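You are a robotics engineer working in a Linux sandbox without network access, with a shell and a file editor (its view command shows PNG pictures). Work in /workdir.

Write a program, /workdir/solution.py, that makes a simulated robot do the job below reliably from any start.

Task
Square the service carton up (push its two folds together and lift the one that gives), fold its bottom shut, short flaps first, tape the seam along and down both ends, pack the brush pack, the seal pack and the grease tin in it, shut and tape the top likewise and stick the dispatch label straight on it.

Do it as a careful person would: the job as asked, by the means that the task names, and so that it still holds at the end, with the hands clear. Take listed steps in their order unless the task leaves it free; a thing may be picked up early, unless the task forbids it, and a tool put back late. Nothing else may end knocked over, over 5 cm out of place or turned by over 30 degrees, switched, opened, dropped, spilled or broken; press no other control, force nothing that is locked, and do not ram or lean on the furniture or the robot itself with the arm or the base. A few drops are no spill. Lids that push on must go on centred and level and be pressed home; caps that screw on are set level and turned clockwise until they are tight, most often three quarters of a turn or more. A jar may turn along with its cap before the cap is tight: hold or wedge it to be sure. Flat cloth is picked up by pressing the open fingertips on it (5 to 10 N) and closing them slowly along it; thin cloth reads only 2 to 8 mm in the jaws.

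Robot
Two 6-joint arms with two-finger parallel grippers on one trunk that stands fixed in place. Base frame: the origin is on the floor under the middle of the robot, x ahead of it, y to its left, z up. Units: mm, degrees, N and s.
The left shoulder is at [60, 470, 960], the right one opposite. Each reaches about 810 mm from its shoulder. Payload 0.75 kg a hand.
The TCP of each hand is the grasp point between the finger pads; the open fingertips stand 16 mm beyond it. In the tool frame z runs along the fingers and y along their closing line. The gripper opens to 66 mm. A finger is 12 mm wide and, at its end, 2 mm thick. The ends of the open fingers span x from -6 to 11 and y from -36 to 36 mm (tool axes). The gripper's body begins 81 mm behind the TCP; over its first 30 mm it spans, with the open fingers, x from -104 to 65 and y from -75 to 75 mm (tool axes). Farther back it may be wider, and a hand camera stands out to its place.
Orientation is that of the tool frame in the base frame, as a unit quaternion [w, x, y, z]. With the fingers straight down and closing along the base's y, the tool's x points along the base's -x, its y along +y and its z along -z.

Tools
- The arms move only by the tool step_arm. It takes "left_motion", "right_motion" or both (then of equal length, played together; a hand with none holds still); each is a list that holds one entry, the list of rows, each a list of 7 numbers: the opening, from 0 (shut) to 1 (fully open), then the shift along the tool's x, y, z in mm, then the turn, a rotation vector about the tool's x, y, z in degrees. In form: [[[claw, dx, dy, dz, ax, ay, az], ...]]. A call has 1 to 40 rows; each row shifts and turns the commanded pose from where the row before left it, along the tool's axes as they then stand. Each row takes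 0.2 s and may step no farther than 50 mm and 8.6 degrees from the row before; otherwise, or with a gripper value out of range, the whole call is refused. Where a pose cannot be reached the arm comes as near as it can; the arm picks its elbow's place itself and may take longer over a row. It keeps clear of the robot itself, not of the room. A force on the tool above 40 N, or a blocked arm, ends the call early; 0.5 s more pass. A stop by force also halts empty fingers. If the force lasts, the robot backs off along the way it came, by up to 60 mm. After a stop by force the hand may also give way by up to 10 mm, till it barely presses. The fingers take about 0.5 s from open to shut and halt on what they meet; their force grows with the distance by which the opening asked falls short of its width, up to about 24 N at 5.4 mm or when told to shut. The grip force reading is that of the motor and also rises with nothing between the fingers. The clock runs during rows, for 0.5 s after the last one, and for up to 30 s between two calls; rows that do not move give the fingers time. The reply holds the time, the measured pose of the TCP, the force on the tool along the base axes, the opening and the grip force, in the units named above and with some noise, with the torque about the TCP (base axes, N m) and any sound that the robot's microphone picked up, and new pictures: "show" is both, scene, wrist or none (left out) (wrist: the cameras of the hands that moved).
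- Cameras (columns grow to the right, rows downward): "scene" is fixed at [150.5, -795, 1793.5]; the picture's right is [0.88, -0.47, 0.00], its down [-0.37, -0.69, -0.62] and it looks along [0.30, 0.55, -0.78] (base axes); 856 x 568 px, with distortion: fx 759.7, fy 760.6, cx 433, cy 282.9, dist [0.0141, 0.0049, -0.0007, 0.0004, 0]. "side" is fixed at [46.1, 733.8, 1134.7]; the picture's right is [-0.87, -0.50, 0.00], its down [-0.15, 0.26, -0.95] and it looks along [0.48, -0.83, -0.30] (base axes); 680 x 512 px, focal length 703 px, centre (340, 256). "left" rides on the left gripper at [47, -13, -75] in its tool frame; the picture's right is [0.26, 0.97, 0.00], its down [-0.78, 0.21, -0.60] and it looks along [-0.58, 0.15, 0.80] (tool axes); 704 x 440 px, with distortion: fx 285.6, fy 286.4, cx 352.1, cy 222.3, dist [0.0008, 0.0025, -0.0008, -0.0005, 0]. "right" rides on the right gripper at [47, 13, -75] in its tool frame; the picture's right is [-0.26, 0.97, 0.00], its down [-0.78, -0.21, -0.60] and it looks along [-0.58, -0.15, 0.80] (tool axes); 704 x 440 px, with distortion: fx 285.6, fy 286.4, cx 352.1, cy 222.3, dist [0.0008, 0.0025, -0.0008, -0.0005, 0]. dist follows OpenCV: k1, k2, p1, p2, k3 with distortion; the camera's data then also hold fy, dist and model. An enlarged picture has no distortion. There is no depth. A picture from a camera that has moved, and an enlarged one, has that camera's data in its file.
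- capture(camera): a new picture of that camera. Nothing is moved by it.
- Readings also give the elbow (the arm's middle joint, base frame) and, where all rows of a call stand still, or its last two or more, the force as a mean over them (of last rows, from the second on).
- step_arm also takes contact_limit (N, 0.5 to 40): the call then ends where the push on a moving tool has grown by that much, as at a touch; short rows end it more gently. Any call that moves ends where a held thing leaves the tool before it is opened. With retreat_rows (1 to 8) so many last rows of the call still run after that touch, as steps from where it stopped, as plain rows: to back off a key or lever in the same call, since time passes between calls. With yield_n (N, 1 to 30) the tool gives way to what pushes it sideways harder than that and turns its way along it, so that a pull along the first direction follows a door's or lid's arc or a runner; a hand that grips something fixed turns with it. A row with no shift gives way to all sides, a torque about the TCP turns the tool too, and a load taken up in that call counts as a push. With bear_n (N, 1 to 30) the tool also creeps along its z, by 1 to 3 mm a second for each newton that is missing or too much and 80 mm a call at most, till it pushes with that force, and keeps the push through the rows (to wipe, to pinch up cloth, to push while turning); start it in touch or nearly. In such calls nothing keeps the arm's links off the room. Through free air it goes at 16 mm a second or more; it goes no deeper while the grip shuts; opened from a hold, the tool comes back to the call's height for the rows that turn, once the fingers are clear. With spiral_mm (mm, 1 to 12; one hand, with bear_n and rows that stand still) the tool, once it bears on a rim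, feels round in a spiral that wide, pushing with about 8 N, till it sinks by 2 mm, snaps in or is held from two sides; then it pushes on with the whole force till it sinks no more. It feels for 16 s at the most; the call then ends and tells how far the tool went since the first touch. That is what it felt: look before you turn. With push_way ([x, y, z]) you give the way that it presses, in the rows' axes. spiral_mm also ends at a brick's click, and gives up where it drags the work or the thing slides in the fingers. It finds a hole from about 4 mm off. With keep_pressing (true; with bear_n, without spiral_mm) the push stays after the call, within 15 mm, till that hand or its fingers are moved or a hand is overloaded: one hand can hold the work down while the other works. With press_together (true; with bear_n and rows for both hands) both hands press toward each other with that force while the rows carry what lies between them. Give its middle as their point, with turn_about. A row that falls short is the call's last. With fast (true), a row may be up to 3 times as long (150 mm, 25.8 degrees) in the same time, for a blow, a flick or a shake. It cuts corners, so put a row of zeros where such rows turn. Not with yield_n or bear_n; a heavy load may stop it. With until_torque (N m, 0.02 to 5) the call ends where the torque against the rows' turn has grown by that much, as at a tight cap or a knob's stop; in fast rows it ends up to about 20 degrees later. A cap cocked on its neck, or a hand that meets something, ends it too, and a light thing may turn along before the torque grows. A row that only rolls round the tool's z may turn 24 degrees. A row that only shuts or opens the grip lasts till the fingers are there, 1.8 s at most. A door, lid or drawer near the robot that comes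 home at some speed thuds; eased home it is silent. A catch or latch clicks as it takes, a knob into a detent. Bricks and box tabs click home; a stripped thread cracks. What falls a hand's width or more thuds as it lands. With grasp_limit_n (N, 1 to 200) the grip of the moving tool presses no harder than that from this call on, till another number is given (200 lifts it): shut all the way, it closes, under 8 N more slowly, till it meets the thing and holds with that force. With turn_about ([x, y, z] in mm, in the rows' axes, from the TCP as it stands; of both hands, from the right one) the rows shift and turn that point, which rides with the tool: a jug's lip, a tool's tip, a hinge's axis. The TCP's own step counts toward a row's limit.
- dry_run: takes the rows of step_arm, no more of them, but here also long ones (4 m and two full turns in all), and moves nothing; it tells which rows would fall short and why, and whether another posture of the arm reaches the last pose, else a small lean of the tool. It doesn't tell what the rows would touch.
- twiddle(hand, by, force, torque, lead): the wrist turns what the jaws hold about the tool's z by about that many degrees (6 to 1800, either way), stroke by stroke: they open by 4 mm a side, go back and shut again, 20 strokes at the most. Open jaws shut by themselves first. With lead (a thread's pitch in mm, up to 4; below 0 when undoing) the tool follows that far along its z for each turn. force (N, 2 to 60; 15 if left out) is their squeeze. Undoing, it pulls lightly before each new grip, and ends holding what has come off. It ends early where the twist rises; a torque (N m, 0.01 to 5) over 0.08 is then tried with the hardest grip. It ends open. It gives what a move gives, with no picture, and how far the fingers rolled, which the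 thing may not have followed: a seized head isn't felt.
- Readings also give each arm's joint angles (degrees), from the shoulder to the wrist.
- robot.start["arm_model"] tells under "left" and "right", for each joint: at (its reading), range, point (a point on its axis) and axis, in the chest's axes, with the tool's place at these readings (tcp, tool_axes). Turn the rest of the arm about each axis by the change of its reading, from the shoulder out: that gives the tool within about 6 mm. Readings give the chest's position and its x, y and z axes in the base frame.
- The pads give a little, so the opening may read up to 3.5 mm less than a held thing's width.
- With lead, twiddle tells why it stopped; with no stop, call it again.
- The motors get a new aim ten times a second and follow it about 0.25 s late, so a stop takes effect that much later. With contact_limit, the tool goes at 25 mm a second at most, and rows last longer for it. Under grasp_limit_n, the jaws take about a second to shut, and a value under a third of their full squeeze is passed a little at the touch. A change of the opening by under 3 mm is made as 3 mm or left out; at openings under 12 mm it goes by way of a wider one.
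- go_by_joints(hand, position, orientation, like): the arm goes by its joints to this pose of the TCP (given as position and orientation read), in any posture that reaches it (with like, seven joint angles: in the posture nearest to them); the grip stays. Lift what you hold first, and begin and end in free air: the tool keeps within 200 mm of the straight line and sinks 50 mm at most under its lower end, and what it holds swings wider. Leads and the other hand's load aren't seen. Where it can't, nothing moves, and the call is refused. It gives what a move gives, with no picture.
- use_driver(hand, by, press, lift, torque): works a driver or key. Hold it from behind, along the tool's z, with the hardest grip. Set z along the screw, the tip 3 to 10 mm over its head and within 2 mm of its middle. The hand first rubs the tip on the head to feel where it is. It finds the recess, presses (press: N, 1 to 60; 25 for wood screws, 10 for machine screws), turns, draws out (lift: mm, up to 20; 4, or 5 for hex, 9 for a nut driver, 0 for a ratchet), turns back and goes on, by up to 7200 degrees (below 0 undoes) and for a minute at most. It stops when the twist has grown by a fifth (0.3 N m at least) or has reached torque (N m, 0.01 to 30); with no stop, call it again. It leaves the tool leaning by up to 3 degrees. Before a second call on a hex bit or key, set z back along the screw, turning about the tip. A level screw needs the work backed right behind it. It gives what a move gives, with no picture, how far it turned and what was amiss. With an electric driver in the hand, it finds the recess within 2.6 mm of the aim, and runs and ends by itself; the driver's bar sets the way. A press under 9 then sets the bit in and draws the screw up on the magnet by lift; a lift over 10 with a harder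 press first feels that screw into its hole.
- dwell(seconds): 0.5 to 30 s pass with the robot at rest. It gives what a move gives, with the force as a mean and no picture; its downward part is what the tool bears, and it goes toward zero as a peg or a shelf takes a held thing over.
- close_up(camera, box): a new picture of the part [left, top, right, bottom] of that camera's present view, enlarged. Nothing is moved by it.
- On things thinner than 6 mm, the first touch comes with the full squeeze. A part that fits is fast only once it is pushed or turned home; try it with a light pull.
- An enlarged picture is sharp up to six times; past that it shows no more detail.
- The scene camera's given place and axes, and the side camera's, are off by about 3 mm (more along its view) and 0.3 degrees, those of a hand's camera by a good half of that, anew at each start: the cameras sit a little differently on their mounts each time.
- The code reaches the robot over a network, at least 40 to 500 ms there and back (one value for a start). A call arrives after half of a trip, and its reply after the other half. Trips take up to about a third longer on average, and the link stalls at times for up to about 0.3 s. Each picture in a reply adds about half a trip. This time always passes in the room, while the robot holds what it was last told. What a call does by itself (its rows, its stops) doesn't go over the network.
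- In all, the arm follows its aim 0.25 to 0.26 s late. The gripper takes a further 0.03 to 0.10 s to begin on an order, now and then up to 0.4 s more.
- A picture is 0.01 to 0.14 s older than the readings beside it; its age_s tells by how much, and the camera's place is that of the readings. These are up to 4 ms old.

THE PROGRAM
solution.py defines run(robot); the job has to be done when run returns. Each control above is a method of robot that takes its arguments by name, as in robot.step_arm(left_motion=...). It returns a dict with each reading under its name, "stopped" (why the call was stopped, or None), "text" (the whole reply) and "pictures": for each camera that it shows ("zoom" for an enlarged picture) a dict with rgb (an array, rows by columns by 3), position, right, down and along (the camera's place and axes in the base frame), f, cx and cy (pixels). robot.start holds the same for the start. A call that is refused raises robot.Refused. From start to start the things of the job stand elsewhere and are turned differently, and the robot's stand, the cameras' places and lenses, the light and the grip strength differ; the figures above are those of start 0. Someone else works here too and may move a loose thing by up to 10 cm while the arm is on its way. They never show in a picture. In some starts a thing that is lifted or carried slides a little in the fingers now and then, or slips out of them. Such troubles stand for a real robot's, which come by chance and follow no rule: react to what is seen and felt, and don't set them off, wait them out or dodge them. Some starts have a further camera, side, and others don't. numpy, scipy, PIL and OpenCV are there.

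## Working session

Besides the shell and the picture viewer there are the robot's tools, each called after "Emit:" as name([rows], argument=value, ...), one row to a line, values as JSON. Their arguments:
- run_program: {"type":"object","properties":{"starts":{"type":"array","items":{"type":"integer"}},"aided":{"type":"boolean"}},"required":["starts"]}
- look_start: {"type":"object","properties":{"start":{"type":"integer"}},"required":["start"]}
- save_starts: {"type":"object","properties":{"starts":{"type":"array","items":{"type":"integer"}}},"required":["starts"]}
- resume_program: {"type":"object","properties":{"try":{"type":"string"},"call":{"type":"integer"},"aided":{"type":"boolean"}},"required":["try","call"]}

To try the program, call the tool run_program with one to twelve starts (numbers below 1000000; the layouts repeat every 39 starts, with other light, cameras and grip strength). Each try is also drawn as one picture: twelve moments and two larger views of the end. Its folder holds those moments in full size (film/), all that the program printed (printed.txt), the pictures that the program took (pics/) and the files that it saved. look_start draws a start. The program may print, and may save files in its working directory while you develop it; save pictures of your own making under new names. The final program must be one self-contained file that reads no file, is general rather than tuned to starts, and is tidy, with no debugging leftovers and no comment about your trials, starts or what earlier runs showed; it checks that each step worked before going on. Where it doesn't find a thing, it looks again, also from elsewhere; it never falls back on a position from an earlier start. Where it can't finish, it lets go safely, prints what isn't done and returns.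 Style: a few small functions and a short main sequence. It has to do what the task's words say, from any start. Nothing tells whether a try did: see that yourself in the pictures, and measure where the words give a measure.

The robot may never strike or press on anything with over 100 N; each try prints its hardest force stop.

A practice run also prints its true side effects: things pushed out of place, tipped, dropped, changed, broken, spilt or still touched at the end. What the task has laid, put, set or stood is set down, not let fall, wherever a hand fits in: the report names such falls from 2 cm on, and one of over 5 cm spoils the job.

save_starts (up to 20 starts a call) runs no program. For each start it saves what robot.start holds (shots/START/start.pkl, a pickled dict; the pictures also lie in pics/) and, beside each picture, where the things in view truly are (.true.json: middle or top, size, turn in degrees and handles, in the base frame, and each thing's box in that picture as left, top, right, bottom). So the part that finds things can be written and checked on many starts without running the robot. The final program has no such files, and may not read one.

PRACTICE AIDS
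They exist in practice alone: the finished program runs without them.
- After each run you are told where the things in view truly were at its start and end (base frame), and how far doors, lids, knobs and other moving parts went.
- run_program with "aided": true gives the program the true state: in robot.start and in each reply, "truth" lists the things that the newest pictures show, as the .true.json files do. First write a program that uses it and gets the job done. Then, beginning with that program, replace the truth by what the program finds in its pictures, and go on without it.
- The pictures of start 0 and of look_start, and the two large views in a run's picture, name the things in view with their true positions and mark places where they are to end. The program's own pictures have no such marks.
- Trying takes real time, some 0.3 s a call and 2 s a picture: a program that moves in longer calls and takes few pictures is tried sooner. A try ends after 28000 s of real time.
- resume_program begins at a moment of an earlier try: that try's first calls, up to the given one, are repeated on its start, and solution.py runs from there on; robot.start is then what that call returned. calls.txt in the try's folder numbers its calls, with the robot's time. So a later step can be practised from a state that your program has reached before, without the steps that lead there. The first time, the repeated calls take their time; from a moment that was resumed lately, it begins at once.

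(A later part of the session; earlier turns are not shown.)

```bash
cd /workdir && cat src/i_packs.py src/j_square.py
```

```text
# ---------------------------------------------------------------- moving the packs

def grasp(kind, pose, turn, tilt, roll=0, off=0):
    """Hand pose that takes a pack across its width, with the fingers leaning toward its bearing plus turn."""
    ahead = az(pose[2] + turn)
    R = rot(ahead * roll) @ tool(aim(pose[2] + turn, tilt), x=-ahead)
    return tip(V(*pose[:2], TABLE + kind.blocks[0][4] - 15) + off * ahead, R)


def opening(kind):
    return min(66, kind.blocks[0][1] + 19)


def grasp_room(bench, arm, kind, pose, how, also=()):
    """Free room round the hand in this grasp, up to 12 mm; negative if it hits something or is out of reach."""
    p, R = grasp(kind, pose, *how)
    if not (arm.reaches(p, R) and arm.reaches(p + 70 * Z, R)):
        return -99
    points = hand_points(p, R, opening(kind))
    points = np.r_[points, points - 40 * R[:, 2]]
    return min(12, bench.gap(points) - 4, bench.gap(points, set(PACKS) - {kind}) + 4, *(distance(points, *a) - 4 for a in also))


def grasps(bench, arm, kind, also=()):
    """The ways for this arm to take a pack, as (worth, (turn, tilt, roll)): the roomy and upright ones first."""
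    ways = itertools.product(range(0, 360, 20 if kind is TIN else 180), (0, 15, -15, 30, -30, 42), (0, 8, -8, 16, -16))
    return sorted(((grasp_room(bench, arm, kind, bench.at[kind], how, also) - abs(how[1]) / 15 - abs(how[2]) / 3, how)
                   for how in ways), reverse=True)


def take(rig, bench, arm, kind, how):
    """Pick a pack up by a grasp chosen just before."""
    arm.opening = opening(kind)
    p, R = grasp(kind, bench.at[kind], *how)
    rig.hover(arm, p - 40 * R[:, 2] + 30 * Z, R)
    bench.confirm(rig, kind, arm)
    rig.go(80, **{arm.side: [(p - 40 * R[:, 2], R), (p - 22 * R[:, 2], R)]})
    rig.go(40, **{arm.side: (p, R)})
    rig.grip(arm, 0, 10)
    if abs(arm.width - kind.blocks[0][1]) > 9:
        raise Failed(f"the {kind.name} is not in the hand")
    arm.taken_at = arm.q
    rig.go(80, **{arm.side: (p + 50 * Z, R)})


def set_down(rig, arm, goal, height=TABLE + 135):
    """Carry what the hand holds to a place on the table, given by the joint angles there, and leave it there."""
    way = arm.ascent(goal, height)[::-1]
    rig.rise(arm, height)
    rig.swing(arm, way[0], 150)
    rig.trace(arm, way[:-2], 100)
    rig.trace(arm, way[-2:], 30)
    rig.release(arm, 22)
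    rig.rise(arm)


def put_back(rig, arm):
    set_down(rig, arm, arm.taken_at, HOVER)


def spots(bench, worth):
    """Places on the left half of the table, the best first."""
    grid = itertools.product(np.arange(bench.edge + 42, 620, 20), np.arange(-50, bench.end - 50, 20), range(0, 180, 30))
    return sorted((V(*spot) for spot in grid), key=worth, reverse=True)


def free_spot(bench, arm, kind, how, worth, fits, also):
    """The pose of most worth that fits, and in which this grasp can set the pack down."""
    for spot in spots(bench, worth):
        if bench.gap(patch(spot, *kind.blocks[0][:2]), set(bench.at) - {kind}) > 16 and fits(spot):
            for pose in (spot, spot + 180 * Z):
                if grasp_room(bench, arm, kind, pose, how, also) > 8:
                    return pose
    return None


def shift_pack(rig, bench, kind, worth, fits=lambda spot: True):
    """Put a pack on the free spot of most worth that fits; tells whether there was one."""
    also = bench.box.room() if bench.box else ()
    arm = max(rig.arms.values(), key=lambda a: grasps(bench, a, kind, also)[0][0] + 6 * (a is rig.left))
    rig.park(rig.arms[OTHER[arm.side]])
    bench.locate(rig, kind, arm)
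    ways = grasps(bench, arm, kind, also)
    for room, how in ways[:12]:
        pose = free_spot(bench, arm, kind, how, worth, fits, also) if room > max(ways[0][0] - 8, -20) else None
        if pose is not None:
            take(rig, bench, arm, kind, how)
            p, R = grasp(kind, pose, *how)
            set_down(rig, arm, arm.solve(p + Z, R))
            bench.at[kind] = pose
            return True
    return False


def off_to_the_left(pose):
    return min(pose[1], 260) - abs(pose[0] - 380) / 2


def clear_away(rig, bench, points, margin):
    """Shift the packs that lie near these points off to the left."""
    for _ in range(8):
        kinds = bench.in_the_way(points, margin)
        if not kinds:
            return
        attempt(rig, bench, shift_pack, max(kinds, key=lambda k: grasps(bench, rig.left, k)[0][0]), off_to_the_left)
    raise Failed("the packs are still in the way")


# ---------------------------------------------------------------- squaring up

class Folds:
    """Poses of the two shut hands at the folds of the flat carton; s runs from the left fold to the right one."""

    def __init__(self, pose, offset=0, tilt=0, lean=0, camera=1, right_tilt=0, flip=False):
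        self.u = az(wrap(pose[2] + 90, 180) - 90)
        self.n = np.cross(Z, self.u)
        self.fold = V(*pose[:2], TABLE) - 185 * self.u
        self.origin, self.length = self.fold + offset * self.n, 370
        self.tilt, self.lean, self.camera, self.right_tilt, self.flip = tilt, lean, camera, right_tilt, flip

    def left(self, s, z, more=0):
        R = rot(self.n * -(self.tilt + more)) @ rot(self.u * self.lean) @ tool(-Z, x=self.camera * self.n)
        return tip(self.origin + s * self.u + (z + 1 + 8 * cs(self.lean)[1]) * Z, R)

    def right(self, s, z, tilt=None, y=0):
        R = rot(self.n * (self.right_tilt if tilt is None else tilt)) @ tool(-Z, x=-self.n)
        return tip(self.origin + s * self.u + (z + 1) * Z, R, y)

    def corner(self, angle, ds, dz, tilt, y=0):
        """The right hand at the fold that rises, with the short walls at that angle."""
        c, s = cs(angle)
        return self.right(self.length - 150 + 150 * c + 3 * s + ds, 150 * s + dz, tilt, y)

    def tube(self):
        """Where the squared tube will lie."""
        return V(*(self.fold + 110 * self.u)[:2], bearing(self.u), 82)


def squaring_way(rig, bench, pose, margin):
    """The plainest way to take the flat carton at this pose, as (cost, how, points that the hands take up)."""
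    ways = itertools.product((-25, 0, 28), (33, 40), (0, 15, 30), (-1, 1), (33, 22), (False, True))
    if not any(rig.right.reaches(*pinch(Folds(pose).tube(), turn, 0, 45), False, 25) for turn in (25, 0, -25, -45)):
        return None
    for how in sorted(ways, key=lambda w: w[2] + w[1] - w[4] + 3 * w[5]):
        folds = Folds(pose, *how)
        left, right = folds.left(-14, 0, 5), folds.right(384, 5)
        way = [folds.left(*goal) for goal in ((-14, 40), (-14, 0), (15, 0), (0, 0, 3), (-15, 0, 6))]
        if rig.right.reaches(*right, margin=margin / 2) and rig.left.ease_along(way, folds.flip) > margin / 2:
            hands = np.r_[hand_points(*left), hand_points(*right)]
            if (bench.gap(hands) > margin and min(left[0][0], right[0][0]) > bench.edge + 15 + margin
                    and hands[:, 2].min() > TABLE - 3 and rig.right.reaches(*folds.corner(125, -26, 0, 33, 17), margin=margin / 4)):
                return 2 * (how[2] + how[1] - how[4]), how, hands
    return None


def squaring_plan(rig, bench):
    """Where to slide the flat carton, how to take it there, and the points that all this sweeps."""
    flat = bench.at[FLAT]
    way = squaring_way(rig, bench, flat, 7)
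    if way:
        return flat, *way[1:]
    turns = {0, *(round(wrap(heading - flat[2], 180)) for heading in (-95, -82, -70))}
    steps, best = np.arange(-220, 141, 20), (np.inf,)
    shifts = sorted((np.hypot(x, y) + 4 * abs(a), x, y, a) for x in steps for y in steps for a in turns)
    room = min(10, bench.gap(patch(flat, 370, 250)) - 3)
    for margin in (18, 12):
        for cost, *shift in shifts:
            pose = flat + shift
            if cost < best[0] and pose[0] > bench.edge + 65:
                swept = np.concatenate([patch(flat + k * V(*shift), 370, 250) for k in (.3, .65, 1)])
                way = bench.gap(swept) > room and squaring_way(rig, bench, pose, margin)
                if way and cost + way[0] < best[0]:
                    best = cost + way[0], pose, way[1], np.r_[way[2], swept]
        if len(best) > 1:
            return best[1:]
    raise Failed("there is no room to square the carton up")


def slide(rig, start, goal):
    """Drag the flat carton with the open right hand pressed on it."""
    def pose(k, force=0):
        folds = Folds(start + k * (goal - start))
        return *tip(folds.fold + 195 * folds.u + 7 * Z, tool(-Z, x=-folds.n)), -force * Z

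    rig.park(rig.left)
    rig.right.opening = 66
    p, R, _ = pose(0)
    rig.hover(rig.right, p + 40 * Z, R)
    rig.go(40, right=[pose(0), pose(0, 18)])
    rig.go(60, 15, right=[pose(k, 18) for k in (.25, .5, .75, 1)])
    p, R, _ = pose(1)
    rig.go(60, right=[(p, R), (p + 40 * Z, R)])


def make_room(rig, bench, site):
    """Shift packs and slide the flat carton till both hands can get at its folds; tells how they can."""
    for _ in range(6):
        start = bench.locate(rig, FLAT, rig.left, rig.right)
        goal, how, points = squaring_plan(rig, bench)
        points = np.r_[points, patch(site, 290, 230)]
        if bench.in_the_way(points, 14):
            clear_away(rig, bench, points, 14)
        elif goal is start:
            return Folds(goal, *how)
        if goal is not start:
            slide(rig, start, goal)
            bench.at[FLAT] = goal
    raise Failed("the flat carton does not get to where it can be squared")


def push_folds(rig, bench, folds):
    """Push the two folds together and lift the right one till the short walls stand at 75 degrees."""
    u, left, right = folds.u, rig.left, rig.right
    left.opening = right.opening = 0
    rig.hover(left, *folds.left(-14, 40), folds.flip)
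    rig.hover(right, *folds.right(384, 40))
    bench.confirm(rig, FLAT, right)
    zl = rig.touch(left, *folds.left(-14, 0)) - 1
    zr = rig.touch(right, *folds.right(384, 0))
    rig.go(40, left=folds.left(-14, zl), right=folds.right(384, zr + 8))
    rig.go(25, left=folds.left(0, zl), right=folds.right(380, zr + 8))
    if not rig.move(15, contact_limit=9, right=folds.right(345, zr + 8)):
        raise Failed("the hands have missed the carton's folds")
    folds.length = 370 + (right.p - folds.right(370, zr + 8)[0]) @ u
    rig.go(25, touching=True, left=(*folds.left(0, zl), 18 * u), right=(*folds.right(folds.length, zr + 8), -18 * u))
    arc = [(8, 22, 33), (20, 13, 30), (30, 9, 25), (45, 7, 20), (60, 7, 12), (75, 7, 5)]
    rig.go(35, left=[(*folds.left(0, zl, a / 12), f * u) for a, f, _ in arc],
           right=[(*folds.corner(a, 0, zr + 5, min(t, folds.right_tilt)), -f * rot(folds.n * -a * .4) @ u) for a, f, t in arc])
    return zl, zr


def overbend(rig, folds, zl, zr):
    """Take the raised corner in the fork of the right hand and bend the walls past square, so that they stay so."""
    def fork(angle, ds, dz, k=1):
        return *folds.corner(angle, ds, zr + 5 + dz, 5 + 28 * k, 15 * k + 2), 0 * Z, 30 * k

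    rig.go(25, 15, right=[fork(75, -2, -4, k / 4) for k in (1, 2, 3, 4)])
    rig.go(25, touching=True, right=[fork(75, -2, 6), fork(75, -26, 6), fork(75, -26, -4)])
    rig.go(100, left=folds.left(-15, zl + 15, 6))
    rig.rise(rig.left)
    rig.go(45, touching=True, right=[fork(a, -26, -4) for a in (90, 105, 120, 133)])
    rig.call("dwell", seconds=30)
    rig.go(45, touching=True, right=[fork(a, -26, -3) for a in (120, 105, 90)] + [fork(90, -26, 45)])


def look_at_tube(rig, bench):
    """Measure the lying tube anew; tells whether it is there, and open."""
    point = V(*bench.tube[:2], TABLE + 100)
    for arm in rig.arms.values():
        rig.rise(arm)
    views = [view_from_above(rig, arm, point) for arm in rig.arms.values()] + [rig.overview(point, 480)]
    tube, share = search(views, lying, bench.tube, (12, 12, 4, 8))
    if share > .5 and tube[3] > 65:
        bench.tube = tube
    return bench.tube is tube


def square_up(rig, bench):
    """Open the flat carton into a tube."""
    if bench.tube is None or not look_at_tube(rig, bench):
        folds = make_room(rig, bench, choose_site(rig, bench, ON_FLAPS))
        heights = push_folds(rig, bench, folds)
        bench.tube = folds.tube()
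        overbend(rig, folds, *heights)
        if not look_at_tube(rig, bench):
            raise Failed("the carton has not opened up")
    del bench.at[FLAT]


def pinch(tube, turn, up=21, back=0):
    """The right hand at the upper bottom flap of the lying tube, which it bends up a little."""
    u, (c, s) = az(tube[2]), cs(tube[3])
    n = np.cross(Z, u)
    p = V(*tube[:2], TABLE) + 147 * c * u + (147 * s + 1.5 + up) * Z - (101 + back) * n
    return p, rot(u * -25) @ tool(rot(Z * turn) @ n, x=u)


def standing_up(tube, turn, site):
    """Poses of the hand that lift the tube, tip it upright, turn it above everything, and set it down at the site."""
    def hand(k, place, yaw=0):
        M = rot(Z * yaw) @ rot(u * -90 * k)
        return place + M @ (p + k * (straight - p) - middle), M @ rot(u * 25 * k) @ R

    u, (c, s), (p, R), straight = az(tube[2]), cs(tube[3]), pinch(tube, turn), pinch(tube, turn, 0, 5)[0]
    middle, goal, yaw = V(*tube[:2], TABLE + 75 * s) + 73.5 * c * u, V(*site[:2], TABLE + 126), wrap(site[2] - tube[2])
    via, way = V(365, min(tube[1], site[1]) - 20, goal[2]), []
    for k in np.linspace(0, 1, 10):
        c, s = cs(90 * k)
        way.append(hand(k, V(*(middle + (via - middle) * k * k)[:2], TABLE + 126 * s + 75 * c + 85 * k)))
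    way += [hand(1, via + (goal - via) * k * k + 85 * Z, yaw * k) for k in np.linspace(0, 1, 9)[1:]]
    return way + [hand(1, goal + 15 * Z, yaw), hand(1, goal, yaw)]


def stand_up(rig, bench):
    """Lift the tube by a bottom flap and stand it on its top flaps where the arms have most room."""
    if bench.box:
        return
    tube, site, right = bench.tube, choose_site(rig, bench, ON_FLAPS), rig.right
    ways = {turn: [pinch(tube, turn, 0, 45), pinch(tube, turn, 0, 5), *standing_up(tube, turn, site)] for turn in range(25, -51, -5)}
    way = max(ways.values(), key=lambda way: min(right.ease_along(way, False), 18))
    rig.park(rig.left)
    right.opening = 40
    rig.hover(right, *way[0], False)
    rig.go(60, right=way[1:3])
    rig.grip(right, 0)
    if not 1 < right.width < 8:
        raise Failed("the tube's flap is not in the hand")
    rig.go(100, 30, right=way[3:-1])
    bench.box = Box(site, ON_FLAPS, tube[3] - 3)
    rig.go(30, right=way[-1])
    rig.grip(right, 26)
    rig.go(right=(right.p + 60 * Z, right.R))
    look_at_box(rig, bench, rig.left, right)
```

```bash
cd /workdir && cat src/k_close.py src/k_tape.py src/l_turn.py
```

```text
# ---------------------------------------------------------------- folding

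def fold_short(rig, box, flap):
    """Bend a short flap far past shut and hold it there, so that it stays nearly shut.

    The light carton slides away from any push that is not steep, so the finger's back first bears on the flap's edge."""
    crease, inward = box.crease(flap)

    def pose(h, z, upright=0, force=0):
        R = rot(np.cross(Z, inward) * 42 * (1 - upright)) @ tool(aim(bearing(box.l), 19 * upright), x=-box.l)
        return *tip(crease + h * inward + z * Z + 20 * box.l, R), -force * Z

    path = [(-18, 80), (-12, 71, 0, 3), (-6, 67, 0, 6), (0, 63, 0, 7), (15, 51, 0, 7), (30, 35, 0, 8), (44, 15, 0, 9),
            (45, 7, .5, 9), (45, 2, 1, 10), (44, -24, 1, 12)]
    path = [goal for goal in path if goal[0] > 75 * cs(box.flaps[flap])[1] - 40] or path[-4:]
    rig.right.opening = 0
    rig.hover(rig.right, *pose(path[0][0], path[0][1] + 25)[:2])
    rig.go(40, 25, right=[pose(*goal) for goal in path])
    rig.call("dwell", seconds=30)
    rig.go(70, touching=True, right=[pose(45, 0, 1), pose(45, 90, 1)])
    box.flaps[flap] = 75


def fold_shorts(rig, bench):
    rig.park(rig.left)
    for flap in ("far", "near") * 3:
        if bench.box.flaps[flap] < 69:
            fold_short(rig, bench.box, flap)
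            look_at_box(rig, bench, rig.right)
    if min(bench.box.flaps["far"], bench.box.flaps["near"]) < 66:
        raise Failed("the short flaps do not stay folded")


def wedge(box, z, force=0):
    """The open right hand between the edges of the short flaps."""
    return *tip(box.at(0, -38, z), tool(aim(bearing(box.l), 5), x=box.l)), -force * Z


def on_edge(box, flap, angle, force=0, up=0):
    """A hand that reaches in from the side and lies on a long flap's edge, so that it pushes steeply."""
    crease, inward = box.crease(flap)
    c, s = cs(angle)
    along = (65 if flap == "left" else 0) - (crease - box.at()) @ box.u
    place = crease + along * box.u + (75 * s + 16) * inward + (75 * c + 3 * s + 4 + up) * Z
    return *tip(place, tool(aim(bearing(inward), 72), x=-Z)), -force * Z


def crease_long(rig, box, flap):
    """Bend a long flap so far that it stays half shut; for the first, the right hand holds the short flaps down."""
    arm, start = rig.arms[flap], box.flaps[flap]

    def arc(*angles):
        rig.go(35, touching=True, **{flap: [on_edge(box, flap, a, 11) for a in np.linspace(*angles, 7)]})

    arm.opening = 40
    rig.hover(arm, *on_edge(box, flap, start, 0, 18)[:2])
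    if flap == "left":
        rig.right.opening = 66
        rig.hover(rig.right, *wedge(box, 40)[:2])
        rig.go(35, right=[wedge(box, -5), wedge(box, -26, 8)])
    rig.go(35, **{flap: on_edge(box, flap, start)})
    arc(start, 42)
    if flap == "left":
        rig.go(60, touching=True, right=[(*wedge(box, -20), 40), wedge(box, 130)])
    arc(42, 83)
    rig.call("dwell", seconds=15)
    rig.go(60, touching=True, **{flap: [on_edge(box, flap, a) for a in (70, 57, 45)] + [on_edge(box, flap, 45, 0, 40)]})
    box.flaps.update({flap: 47, "near": 87, "far": 87})


def press_longs(rig, box):
    """Press both long flaps shut with the right hand, and hand them over to the left one."""
    def both(angle, force=0, up=0):
        c, s = cs(angle)
        return *tip(box.at(-72, 0, 52 * c + 3 + up), tool(-Z, x=box.u)), -force * Z, 2 * (73.5 - 52 * s) - 3

    rig.right.opening = 66
    rig.hover(rig.right, *both(48, 0, 25)[:2])
    rig.go(30, right=[both(a, a / 5) for a in (48, 58, 68, 78, 90)])
    rig.left.opening = 66
    rig.hover(rig.left, *holding(box, z=15)[:2])
    rig.go(30, left=[holding(box), holding(box, force=20)])
    rig.go(80, right=[both(90), both(90, 0, 110)])
    box.flaps.update(near=90, far=90, left=90, right=90)


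def fold_longs(rig, bench):
    """Crease the long flaps over the short ones."""
    for flap in ("left", "right"):
        if bench.box.flaps[flap] < 36:
            crease_long(rig, bench.box, flap)
            if look_at_box(rig, bench, rig.left, rig.right).flaps[flap] < 36:
                raise Failed(f"the {flap} flap does not stay folded")


# ---------------------------------------------------------------- taping

def take_gun(rig, bench):
    """Pick the tape gun up in a light grip, so that it sinks till its handle bears on the hand, then grip it hard."""
    right, pose = rig.right, bench.locate(rig, GUN, rig.right)
    G = rot(Z * pose[2])
    ways = [right.solve(V(*pose[:2], TABLE + 29) + G @ GRIP, G @ rot(Y * -tilt) @ DOWN) for tilt in (35, 31, 27, 23)]
    goal = max(ways, key=lambda q: min(ease(q), 3))
    way = right.ascent(goal, TABLE + 100)[::-1]
    right.opening = 50
    rig.hover(right, *right.place(way[0]), way[0][4] < 0)
    bench.confirm(rig, GUN, right)
    rig.trace(right, way, 50)
    rig.grip(right, 0, 13)
    if abs(right.width - 22) > 4:
        raise Failed("the tape gun is not in the hand")
    right.taken_at = goal
    rig.trace(right, way[::-1], 60)
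    rig.grip(right, 0)
    rig.rise(right)


class Pass:
    """One pass of the tape gun over the carton. The tape is heard to rip off the roll as it is laid, and to snap."""

    def __init__(self, rig, box, side):
        self.rig, self.box, self.side, self.width, self.askew = rig, box, side, rig.right.width, 0

    def pose(self, *goal):
        p, R, push = gun_pose(self.box, *goal, askew=self.askew)
        return p + self.side * self.box.l, R, push

    def roll(self, speed, *goals, touching=True):
        """Take the gun through goals of gun_pose; tells whether tape was laid on the way."""
        before = len(self.rig.heard)
        self.rig.go(speed, 25, touching, right=[self.pose(*goal) for goal in goals])
        return "rip" in self.rig.heard[before:]

    def turn(self, s, z, lean, flip):
        """Turn the gun about its roller, which stays where it is, into the other posture of the wrist."""
        arm, roller = self.rig.right, gun_hold(self.askew).T @ (ROLLER - GRIP)
        p, R, _ = self.pose(s, z, lean)
        joints = np.linspace(arm.q, arm.solve(p, R, flip), 41)[1:]
        self.rig.follow(arm, [arm.bring(q, p + R @ roller, roller) for q in joints], 200)

    def far_end(self):
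        """Dab the tape on. A steady push would only twist the gun in the jaws, which even the dab does a little."""
        right = self.rig.right
        p, R, _ = self.pose(-100, 50, 0)
        self.rig.swing(right, right.solve(p - 170 * self.box.l, R, False), 120)
        self.roll(100, (-150, 40, -4), (-150, 0, -2), touching=False)
        for depth in (36, 43, 50, 57):
            self.roll(40, (-147, -24, -2), touching=False)
            laid = self.roll(140, (depth - 123, -24, -2)) | self.roll(60, (-130, -22, -2))
            self.askew = np.clip(9 * (right.width - self.width), 0, 11)
            if laid:
                break
        self.roll(50, (-133, 32, -3), (-108, 34, -3), touching=False)
        return laid

    def along(self):
        """Roll along the seam; halfway, the left hand makes way."""
        rig, box = self.rig, self.box
        self.roll(30, (-106, 20, -3), touching=False)
        laid = [self.roll(30, (-103, 13, -3), (-99, 13, -3, -18 * Z), (-30, 13, -3, -18 * Z))]
        rig.go(80, left=[holding(box), holding(box, z=30), aside(box, z=30), aside(box, z=12)])
        rig.go(40, left=aside(box, z=4))
        rig.go(40, left=aside(box, 18))
        laid += [self.roll(35, (35, 13, -3, -17 * Z)), self.roll(35, (104, 13, -3, -13 * Z))]
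        self.roll(40, (108, 44, 0))
        return all(laid)

    def near_end(self):
        lean = near_lean(self.box)
        self.turn(108, 44, lean - 10, True)
        self.roll(60, (140, 34, lean - 8), (142, 0, lean), touching=False)
        self.roll(30, (136, -10, lean), touching=False)
        return self.roll(60, (111, -10, lean)) | self.roll(30, (109, -32, lean))

    def cut(self):
        """Tip the gun till its blade meets the tape, and take it away."""
        self.roll(60, (108, -34, 58), (107, -34, 50), (105, -34, 43))
        self.roll(60, (150, -30, 44), (150, 60, 45))
        self.turn(150, 60, 0, False)
        self.roll(100, (100, 90, 0), touching=False)


def lay_tape(rig, box, side):
    """Roll the tape up the far end, along the seam and down the near end; tells whether it lies there in one piece."""
    rig.heard, one = "", Pass(rig, box, side)
    whole = one.far_end() & one.along() & one.near_end() and "snap" not in rig.heard
    one.cut()
    rig.go(80, left=[aside(box), aside(box, z=50)])
    return whole


def tape_seam(rig, bench):
    """Tape the long flaps shut. The tape takes only near the seam, so a further pass runs a little to one side."""
    for side in (5, 12, -2):
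        recentre(rig, bench)
        press_longs(rig, bench.box)
        take_gun(rig, bench)
        whole = lay_tape(rig, bench.box, side)
        put_back(rig, rig.right)
        box = look_at_box(rig, bench, rig.left, rig.right)
        if whole and min(box.flaps["left"], box.flaps["right"]) > 75:
            return
    raise Failed("the tape does not take all along the seam")


# ---------------------------------------------------------------- turning over and opening the top

def carry(rig, start, goal, rolls, grip):
    """Take the carton between the open hands, and set it down at the goal, rolled from one angle to the other."""
    def hands(k, *how):
        return squeezing(start + k * (goal - start), rolls[0] + k * (rolls[1] - rolls[0]), grip, *how)

    def both(speed, *poses):
        left, right = zip(*poses)
        rig.go(speed, 30, left=list(left), right=list(right))

    for arm, pose in zip(rig.arms.values(), hands(0, 30, 25)):
        arm.opening = 66
        rig.hover(arm, *pose[:2], True)
    both(40, hands(0, 0, 15), hands(0), hands(0, 0, 0, 15))
    both(80, *[hands(k, 30, 0, 15) for k in np.linspace(0, 1, 10)])
    both(30, hands(1, 0, 0, 15))
    both(40, hands(1), hands(1, 0, 15), hands(1, 30, 25))


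def best_grip(rig, bench, start, goal, rolls, grip):
    """The room that the hands have for carry if they shift their grip along the carton, and its arguments."""
    grips = [grip + off * X for off in (0, -25, 25, -50, 50)]
    rooms = [min(squeezing_room(rig, bench, *hold, g, bench.at) for hold in zip((start, goal), rolls)) for g in grips]
    return max(rooms), (start, goal, rolls, grips[np.argmax(rooms)])


def recentre(rig, bench):
    """Carry the carton back if it has slid to where the arms have too little room."""
    box = bench.box
    score = site_score(rig, bench, box)
    if score < 3:
        site = choose_site(rig, bench, box.height)
        room, how = best_grip(rig, bench, box.pose, site, [box.roll] * 2, box.grip)
        if room > -3 and site_score(rig, bench, Box(site, box.height)) > score + 3:
            carry(rig, *how)
            bench.box = Box(site, box.height, box.shear, box.flaps.values())
            look_at_box(rig, bench, rig.left, rig.right)


def turn_over(rig, bench):
    """Stand the carton on its bottom, in two quarter turns."""
    box = bench.box
    if box.height == ON_FLAPS:
        upright = Box(choose_site(rig, bench, ON_BOTTOM, -160), ON_BOTTOM)     # leaves room to hand packs on
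        rests = [V(x, y, 175) for x in (340, 380, 420) for y in (-130, -165, -200) if x > bench.edge + 60]
        plans = [(best_grip(rig, bench, box.pose, rest, (180, 180 + turn), box.grip),
                  best_grip(rig, bench, rest, upright.pose, (180 + turn, 180 + 2 * turn), upright.grip))
                 for rest in rests for turn in (90, -90)]
        for _, how in max(plans, key=lambda plan: min(room for room, _ in plan)):
            carry(rig, *how)
        bench.box = upright
        look_at_box(rig, bench, rig.left, rig.right)
```

```bash
cd /workdir && cat src/m_fill.py src/n_label.py src/y_main.py src/z_run.py; cat dev/main.py dev/dbg.py; cat mk.sh r.sh s.sh g.sh d.sh
```

```text
# ---------------------------------------------------------------- packing

LEAN = 23                                   # the hand fits into the carton only when it leans
BERTH = {BRUSH: (1, 10), SEAL: (-1, 6), TIN: (0, 0)}        # which end it goes to, and the grip from the pack's middle


def spread_longs(rig, bench):
    """Bend both long flaps outward at once, to make room for the hand."""
    def both(speed, *goals):
        rig.go(speed, touching=True, **{side: [on_edge(box, side, *goal) for goal in goals] for side in rig.arms})

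    box = bench.box
    start = min(0, max(box.flaps["left"], box.flaps["right"]))
    for side, arm in rig.arms.items():
        arm.opening = 40
        rig.hover(arm, *on_edge(box, side, start, 0, 18)[:2])
    both(35, (start,), *[(a, 11) for a in np.linspace(start, -46, 8)])
    rig.call("dwell", seconds=5)
    both(50, (-35,), (-24,), (-24, 0, 30))
    box.flaps.update(left=-24, right=-24)
    if look_at_box(rig, bench, rig.left, rig.right).flaps["right"] > -14:
        raise Failed("the long flaps do not stay spread")


def packing_grasp(rig, bench, kind, pose):
    """The room that the right hand has to take a pack at this pose with the lean that it needs, and how it does."""
    ways = [(turn, LEAN, 0, BERTH[kind][1]) for turn in range(0, 360, 20 if kind is TIN else 180)]
    return max((grasp_room(bench, rig.right, kind, pose, how, bench.box.room()) - abs(wrap(pose[2] + how[0] - 70)) / 40, how)
               for how in ways)


def hand_on(rig, bench, kind):
    """Bring a pack within reach of the right hand; if there is no room for it there, shift the others away first."""
    def handy(pose):
        return -norm(pose[:2] - SHOULDER["right"][:2]) - abs(pose[2] - 70) / 2

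    def fits(pose):
        return packing_grasp(rig, bench, kind, pose)[0] > 7

    others = sorted(set(PACKS) & set(bench.at) - {kind}, key=lambda k: bench.at[k][1])
    while not fits(bench.at[kind]) and not shift_pack(rig, bench, kind, handy, fits):
        if not others:
            raise Failed(f"there is no way to hand the {kind.name} on")
        shift_pack(rig, bench, others.pop(0), off_to_the_left)


def put_in(rig, bench, kind):
    """Set a pack on the carton's floor; to get to an end, the hand has to lean that way too."""
    def pose(k, z):
        p, R = grasp(kind, V(*box.at(57 * end * k, 35 - off)[:2], bearing(box.l)), 0, LEAN, 20 * end, off)
        return p + (z + (16 if end else 5)) * Z, R

    (end, off), right, box = BERTH[kind], rig.right, bench.box
    rig.park(rig.left)
    room, how = packing_grasp(rig, bench, kind, bench.locate(rig, kind, right))
    if room < 0:
        raise Failed(f"the {kind.name} has got out of reach")
    take(rig, bench, right, kind, how)
    rig.hover(right, *pose(.6, 190))
    rig.go(80, right=[pose(.6, 50), pose(1, 20)])
    rig.go(30, right=pose(1, 0))
    rig.release(right, 12)
    rig.go(60, right=[pose(.85, 25), pose(.6, 50), pose(.6, 190)])


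def pack(rig, bench, kind):
    if not bench.box.shows(kind):
        attempt(rig, bench, hand_on, kind)
        put_in(rig, bench, kind)
        if not look_at_box(rig, bench, rig.right).shows(kind):
            raise Failed(f"the {kind.name} is not in the carton")
    del bench.at[kind]


# ---------------------------------------------------------------- the label

LAYING = (12, 55, 15), (4, 30, 22), (0, 10, 33)       # back, up and pitch of the hand as it lays the label on


def label_pose(edge, heading, pitch, skew):
    """The left hand with the middle of the label's near edge between its fingertips."""
    M = rot(az(heading + 90) * pitch)
    return tip(edge + 10 * az(heading), tool(M @ az(heading + skew), y=-M @ Z))


def over_box(box, back, up, pitch, skew):
    return label_pose(box.at(64 + back, 28, 2 + up), box.heading - 180, pitch, skew)


def take_label(rig, bench):
    """Pinch the end that overhangs the feeder and peel the label off; tells how skew the hand is to it."""
    def pose(back, up, skew):
        return label_pose(V(*at[:2], TABLE + 75 + up) - (57 + back) * az(at[2]), at[2], 15, skew)

    def room(skew):
        poses = [pose(40, 0, skew), pose(0, 0, skew), pose(30, 130, skew)] + [over_box(box, *goal, skew) for goal in LAYING]
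        hands = [hand_points(*p, 33) for p in poses]
        return min(*(ease(left.solve(*p, True)) for p in poses), bench.gap(np.concatenate(hands), ()),
                   distance(np.concatenate(hands[:2]), *box.room()[0]) + 30)

    left, box, at = rig.left, bench.box, bench.locate(rig, LABEL, rig.left)
    skew = max((-25, -10, -40, 5, -50), key=lambda skew: min(room(skew), 20))
    left.opening = 33
    rig.hover(left, *pose(40, 30, skew), True)
    bench.confirm(rig, LABEL, left)
    rig.go(50, left=[pose(35, 0, skew), pose(15, 0, skew)])
    rig.go(25, left=pose(0, 0, skew))
    rig.grip(left, 0, 8)
    rig.go(35, left=[pose(10, 25, skew), pose(30, 140, skew)])
    return skew


def thumb(box, u, z, force=0):
    """The right hand on the label, leaning away from the left one."""
    return *tip(box.at(u, 28, 2 + z), tool(aim(box.heading - 45, 22), x=-box.u)), -force * Z


def lay_label(rig, box, skew):
    """Lay the label on the left flap. Its glue holds on to the finger under it, so the right hand pins it meanwhile."""
    rig.hover(rig.left, *over_box(box, 12, 100, 15, skew), True, TABLE + 210)
    rig.go(40, left=[over_box(box, *goal, skew) for goal in LAYING])
    rig.right.opening = 0
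    rig.hover(rig.right, *thumb(box, 15, 30)[:2])
    rig.go(30, right=[thumb(box, 15, 0), thumb(box, 15, 0, 12)])
    rig.grip(rig.left, 8)
    rig.go(20, left=[over_box(box, back, 12, 33, skew) for back in (5, 40)])
    rig.park(rig.left)
    for u, before in ((38, 15), (56, 38), (-12, 56), (-40, -12)):
        rig.go(40, right=[thumb(box, before, 0), thumb(box, before, 25), thumb(box, u, 25), thumb(box, u, 0), thumb(box, u, 0, 10)])
    rig.go(80, right=[thumb(box, -40, 0), thumb(box, -40, 60)])


def stick_label(rig, bench):
    rig.park(rig.right)
    lay_label(rig, bench.box, take_label(rig, bench))
    box = look_at_box(rig, bench, rig.left, rig.right)
    pose = STUCK.find(box.views, box.pose[:2] - 90, box.pose[:2] + 90)
    if pose is None:
        raise Failed("the label is not on the carton")
    if abs(wrap(pose[2] - box.heading, 180)) > 10:
        print("The label is on the carton, but not straight.")


# ---------------------------------------------------------------- the job

def let_go(rig):
    """Put back what the hands hold, ease their grip and take them up, clear of everything."""
    for arm in (rig.right, rig.left):
        arm.push = 0 * Z
        arm.anchor()
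        try:
            if arm.taken_at is not None and arm.width > 15:
                put_back(rig, arm)
            else:
                rig.release(arm, 15)
                rig.move(40, **{arm.side: (arm.p - 12 * arm.R[:, 2] + 8 * Z, arm.R)})
                rig.rise(arm, speed=80)
        except Failed as trouble:
            print(f"{trouble} while letting go")


def attempt(rig, bench, step, *arguments):
    """Do a step; if it fails, let go, look at the carton, and begin it again."""
    for _ in range(2):
        try:
            return step(rig, bench, *arguments)
        except Failed as trouble:
            print(f"{trouble}; trying again")
            let_go(rig)
            if bench.box:
                look_at_box(rig, bench, rig.left, rig.right)
            elif FLAT not in bench.at:
                look_at_tube(rig, bench)
    return step(rig, bench, *arguments)


JOB = [("squaring the carton up", square_up),
       ("standing it up", stand_up),
       ("folding the bottom's short flaps", fold_shorts),
       ("folding the bottom's long flaps", fold_longs),
       ("taping the bottom", tape_seam),
       ("turning the carton over", turn_over),
       ("opening the top wide", spread_longs),
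       ("packing the brush pack", pack, BRUSH),
       ("packing the seal pack", pack, SEAL),
       ("packing the grease tin", pack, TIN),
       ("folding the top's short flaps", fold_shorts),
       ("folding the top's long flaps", fold_longs),
       ("taping the top", tape_seam),
       ("sticking the label on", stick_label)]


def run(robot):
    rig, to_do = Rig(robot), list(JOB)
    try:
        bench = survey(rig)
        while to_do:
            attempt(rig, bench, *to_do[0][1:])
            to_do.pop(0)
        print("The carton is packed, taped and labelled.")
    except Failed as trouble:
        let_go(rig)
        print(f"Stopped: {trouble}. Not done: {', '.join(step[0] for step in to_do)}.")
NAMES='square stand shorts longs tape flip spread brush seal tin shorts2 longs2 tape2 label'.split()
def dev(robot):
    def first(S):
        S['bench']=b=survey(S['rig']); log(b.edge,b.end,*[f'{k.name[:5]}{p.round()}' for k,p in b.at.items()])
    def stage(j):
        def f(S):
            D.bench=S['bench']; attempt(S['rig'],S['bench'],*j[1:])
        return f
    stages(robot,[('survey',first)]+[(n,stage(j)) for n,j in zip(NAMES,JOB)])
    b=D.bench.box
    if b and D.last=='label': log('  > label',D.seen.get('dispatch label',{}).get('centre'),D.seen.get('dispatch label',{}).get('yaw'),'box',truebox()); snap('end',b.at(0,0,-30),260)
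# ---- development harness
import pickle, os, traceback, time
np.set_printoptions(precision=1, suppress=True, linewidth=200)
class D:
    f=None; n=0; truth={}; seen={}; views=[]; rig=None; quiet=False
def log(*a):
    if D.f is None: D.f=open('log.txt','a')
    print(*a,file=D.f,flush=True)
def note(r):
    D.truth={t['name'].replace('service carton ','').replace('service ',''):t for t in r.get('truth',[])}; D.seen.update(D.truth)
class Spy:
    def __init__(s,r): s.r=r; s.start=r.start; s.Refused=r.Refused; note(r.start)
    def __getattr__(s,name):
        def f(**k):
            r=getattr(s.r,name)(**k); D.n+=1; note(r); return r
        return f
def cstate():
    T=D.truth; o=''
    if 'carton' in T: o+=f"c{T['carton']['centre']} y{T['carton']['yaw']} t{T['carton']['tilt']} "
    g=lambda k:f"{T[k]['now']:.0f}".replace('-0','0') if k in T else '.'
    return o.replace('.0','')+'W'+(g('left wall') if 'left wall' in T else g('right wall'))+''.join(' '+e[0].upper()+','.join(g(f'{w} {e} flap') for w in('left','right','front','back')) for e in('bottom','top'))
def where():
    F=[f for f in traceback.extract_stack()[:-2] if f.name not in('go','move','follow','swing','park','run','_move','<module>','main','f','g','<lambda>','dev','rise','hover','roll','touch','trace') and 'solution' in f.filename]
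    return f'{F[-1].name[:14]}:{F[-1].lineno}' if F else ''
_m=Rig.move
def _move(s,*a,**k):
    h0=len(s.heard); r=_m(s,*a,**k); o=f"#{D.n} {where()}"
    for h in SHOULDER:
        if k.get(h) is not None:
            g=k[h][-1] if isinstance(k[h],list) else k[h]; A=s.arms[h]
            o+=f" {h[0].upper()}{A.p.round().astype(int)} e{(A.p-g[0]).round().astype(int)} F{V(*s.reply[h+'_wrist_force']).round().astype(int)} w{A.width:.1f}"
    t=D.truth.get('red tape gun')
    if getattr(D,'bench',None) and D.bench.box and s.right.taken_at is not None and t and 'handles' in t and k.get('right') is not None:
        B=Box(truebox(),D.bench.box.height); c=V(*t['centre']); h=V(*t['handles'][0]); g=np.degrees(np.arctan2((h-c)@B.u,(h-c)[2]))-11.2; c_,s_=cs(g); c-=B.at()
        o+=f" gun{g:.0f} roller{V(c@B.u-141.5*s_+50.5*c_,c@B.l+141.5/88*((c+B.at()-h)@B.l),c[2]-141.5*c_-50.5*s_).round().astype(int)} t{t['tilt']:.0f}"
    if 'put_in' in where() or 'take:' in where() or 'set_d' in where():
        for n in('brush pack','seal pack','grease tin'):
            t=D.truth.get(n)
            if t and norm(V(*t['centre'])-A.p)<150: o+=f" {n[0]}{V(*t['centre']).astype(int)}y{t['yaw']:.0f}t{t['tilt']:.0f}"
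    t=D.truth.get('dispatch label')
    if t and 'label' in where(): o+=f" lab{V(*t['centre']).astype(int)}y{t['yaw']:.0f}t{t['tilt']:.0f}"
    c=cstate(); c,D.c=('' if c==getattr(D,'c','') else c),c
    if (not D.quiet and 'view_from' not in o and 'look_at' not in o and (c or min(A.p[2] for A in s.arms.values() if k.get(A.side) is not None)<1030 or 'gun' in o)) or r: log(o,'STOP '+(str(r)[:90] if r!='out of reach' else s.reply['text'].split('out of reach')[1].split('\n')[0][42:150]) if r else '',s.heard[h0:][:60],c)
    return r
Rig.move=_move
def keep(v,tag=''):
    D.views.append(dict(n=D.n,tag=tag or where(),name=v.name,q=v.q,K=v.K,dist=v.dist,given=v.given,p=v.p,R=v.R,jpg=cv2.imencode('.jpg',v.rgb[...,::-1],[cv2.IMWRITE_JPEG_QUALITY,95])[1],truth=dict(D.truth),seen=dict(D.seen))); return v
_v,_o=Rig.view,Rig.overview
Rig.view=lambda s,*a,**k:keep(_v(s,*a,**k))
Rig.overview=lambda s,*a,**k:keep(_o(s,*a,**k))
def snap(name,P,size=400):
    for cam in('scene','side'):
        if not hasattr(D,cam): setattr(D,cam,View(cam,D.rig.robot.capture(camera=cam)['pictures'][cam]))
        c=getattr(D,cam); fr=V(*c.rgb.shape[1::-1]); half=fr*min(.5,size*c.K[0,0]/norm(P-c.p)/fr[1]/2); m=np.clip(c.project(P),half,fr-half)
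        r=D.rig.robot.close_up(camera=cam,box=[int(v) for v in(*(m-half),*(m+half))]); cv2.imwrite(f'{name}_{cam[1]}.png',r['pictures']['zoom']['rgb'][...,::-1])
    log('   snap',name,cstate())
def run(robot):
    robot=Spy(robot)
    try: dev(robot)
    except Exception as e: log('EXC',repr(e),[(f.name,f.lineno) for f in traceback.extract_tb(e.__traceback__) if 'solution' in f.filename][2:]); _print('EXC',repr(e)[:150])
    finally: pickle.dump((D.views,D.seen,D.rig and D.rig.errors),open('views.pkl','wb'))
import io
KINDS={k.name:k for k in(BRUSH,SEAL,TIN,LABEL,GUN,FLAT,LEAFLET)}
class Pk(pickle.Pickler):
    def persistent_id(s,o):
        if isinstance(o,Kind): return o.name
        if isinstance(o,Spy): return 'robot'
def save_state(S,name):
    D.last=name; B=S['bench'].box
    if B: B.views=list(B.views)
    S['n']=D.n; S['seen']=D.seen; S['stage']=name; sc=S['rig'].reply; S['rig'].reply={k:v for k,v in sc.items() if k not in('pictures',)}
    flat=lambda o:{'__c':type(o).__name__,**{k:flat(v) for k,v in vars(o).items() if k!='log'}} if type(o).__name__ in('Rig','Arm','Bench','Box','Folds','View') else ({k:flat(v) for k,v in o.items()} if type(o) is dict else [flat(v) for v in o] if type(o) is list else o)
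    with open(f'st_{name}.pkl','wb') as f: Pk(f).dump(flat(S))
    log(f'=== {name} done call={D.n} t={sc["time_s"]:.0f}')
def load_state(path,robot):
    class U(pickle.Unpickler):
        def persistent_load(s,i): return robot if i=='robot' else KINDS[i]
    def un(o):
        if type(o) is list: return [un(v) for v in o]
        if type(o) is not dict: return o
        o={k:un(v) for k,v in o.items()}
        if '__c' not in o: return o
        c=globals()[o.pop('__c')]; x=c.__new__(c); x.__dict__.update(o)
        if c is View: x.log=np.log(cv2.GaussianBlur(np.float32(x.rgb),(0,0),.7)+12)
        return x
    S=un(U(open(path,'rb')).load()); r=S['rig']; r.left,r.right=r.arms['left'],r.arms['right']; D.n=S['n']; D.seen.update({k:v for k,v in S['seen'].items() if k not in D.seen}); D.rig=r
    return S
def truebox():
    T=D.seen
    if 'back wall' not in T or 'carton' not in T: return V(0,0,0)
    c=(V(*T['carton']['centre'])+T['back wall']['centre'])/2
    return V(c[0],c[1],wrap(T['carton']['yaw']-165,180)+165)
def spy(name,fmt):
    o,n=(globals(),name) if '.' not in name else (globals()[name.split('.')[0]],name.split('.')[1])
    f=o[n] if type(o) is dict else getattr(o,n)
    def g(*a,**k):
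        t=time.time()
        try: r=f(*a,**k)
        finally: pass
        m=fmt(r,*a)
        if m: log('  >',name,m,f'({time.time()-t:.0f}s)' if time.time()-t>8 else '')
        return r
    o.__setitem__(n,g) if type(o) is dict else setattr(o,n,g)
def tr(k):
    t=D.seen.get({'tape gun':'red tape gun'}.get(k.name,k.name))
    if k is FLAT and 'carton' in D.seen: t=D.seen['carton']; return V(*(V(*t['centre'])+75*az(t['yaw']))[:2],t['yaw'])
    return V(*t['centre'][:2],t['yaw']) if t else None
spy('Bench.locate',lambda r,b,rig,k,*a:f'{k.name} {r} true {tr(k)}')
spy('search',lambda r,*a:f'{r[0].round()} share {r[1]:.2f} true {truebox()} {cstate()}')
spy('squaring_plan',lambda r,rig,b:f'{b.at[FLAT]} -> {r[0]} {r[1]}')
spy('choose_site',lambda r,rig,b,h,*a:f'{r} score {site_score(rig,b,Box(r,h)):.0f}')
spy('lay_tape',lambda r,rig,*a:f"{r} "+rig.heard.replace('heard: ','|').replace('rip, ','r').replace('rip','r'))
spy('take_gun',lambda r,rig,*a:f"grip {rig.reply['right_grasp_force']} q{rig.right.taken_at.round()}")
spy('site_score',lambda r,*a:f'{r:.0f}' if 'recentre' in where() else '')
spy('push_folds',lambda r,rig,b,f:f'{f.length:.0f} {V(*r)}')
spy('Kind.find',lambda r,k,*a:f'{k.name} {r} true {tr(k)}' if 'confirm' in str([f.name for f in traceback.extract_stack()]) or k is STUCK else '')
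_tv=top_view
def top_view(*a):
    D.tv=_tv(*a); return D.tv
spy('Box.shows',lambda r,b,k:f'{k.name} {r} {16*D.tv[0].sum():.0f}')
_print=print
def print(*a,**k):
    if not k: log('  !',*a)
    else: _print(*a,**k)
def stages(robot,L):
    cfg=eval(open('/workdir/cfg.txt').read()); S={}; names=[n for n,_ in L]; i=0
    if cfg.get('state'): S=load_state(cfg['state'],robot); i=names.index(S['stage'])+1
    else: D.rig=S['rig']=Rig(robot)
    for n,f in L[i:]:
        D.quiet=n in cfg.get('quiet',('survey',)) or cfg.get('quiet')=='all'; f(S); save_state(S,n)
        if n in cfg.get('snap',()): snap(n,V(400,-170,830),520)
        if n==cfg.get('stop'): break
#!/bin/bash
# mk.sh a b..: src/*.py + dev/dbg.py + dev/a.py ... -> solution.py
cd /workdir; cat src/[a-y]_*.py dev/dbg.py $(for f in "$@"; do echo dev/$f.py; done) > solution.py; python3 -m py_compile solution.py
#!/bin/bash
# r.sh run stage [extra cfg]: prepare resume after that stage; prints the call number
cd /workdir; d=$(ls -d runs/$1* | head -1); echo "dict(state='/workdir/$d/st_$2.pkl',$3)" > cfg.txt; ./mk.sh main; echo $(basename $d) $(grep "=== $2 done" $d/log.txt)
#!/bin/bash
# s.sh N [cols] [lines]: summary of runs N
cd /workdir; for d in runs/$1*; do echo "$(basename $d): $(grep '===' $d/log.txt | tail -1 | cut -c5-) $(grep -E '> lay_tape|> take_gun' $d/log.txt | sed 's/  > lay_tape //; s/  > take_gun grip /g/; s/ q\[.*//; s/([0-9]*s)//; s/True/T/; s/False/F/' | tr '\n' ' ')"; grep -E "EXC|^  !" $d/log.txt | sed "s/a move was stopped: stopped in row//; s/the force on the tool passed its limit at//; s/ (the readings.*one//; s/; the commanded pose is now the measured one//; s/; trying again//; s/  */ /g; s/\[ /[/g; s/[(']//g; s/),//g" | cut -c1-${2:-150} | uniq | tail -${3:-4}; done
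#!/bin/bash
# g.sh run from-regex n [cols]: n log lines from the first match on
cd /workdir; sed 's/stopped in row/row/; s/the force on the tool//; s/ (the readings.*//; s/  */ /g; s/\[ /[/g; s/, / /g; s/heard: //' runs/$1/log.txt | grep -m1 -A$3 -E "$2" | tail -n ${5:-999} | cut -c1-${4:-160}
#!/bin/bash
# d.sh starts..: offline dry pipeline on two cores; prints only lines with remarks
cd /workdir; echo "$@" | tr ' ' '\n' | xargs -P2 -n3 python3 dev/dry.py 2>&1 | sort -n | sed -E 's/ (stand|flip)\((1[0-9]|2[0-9])\)//g; s/ [0-9]+s$//' | cut -c1-230 | awk 'NF>1{print} NF==1{o=o" "$1} END{print "ok"o}'
```

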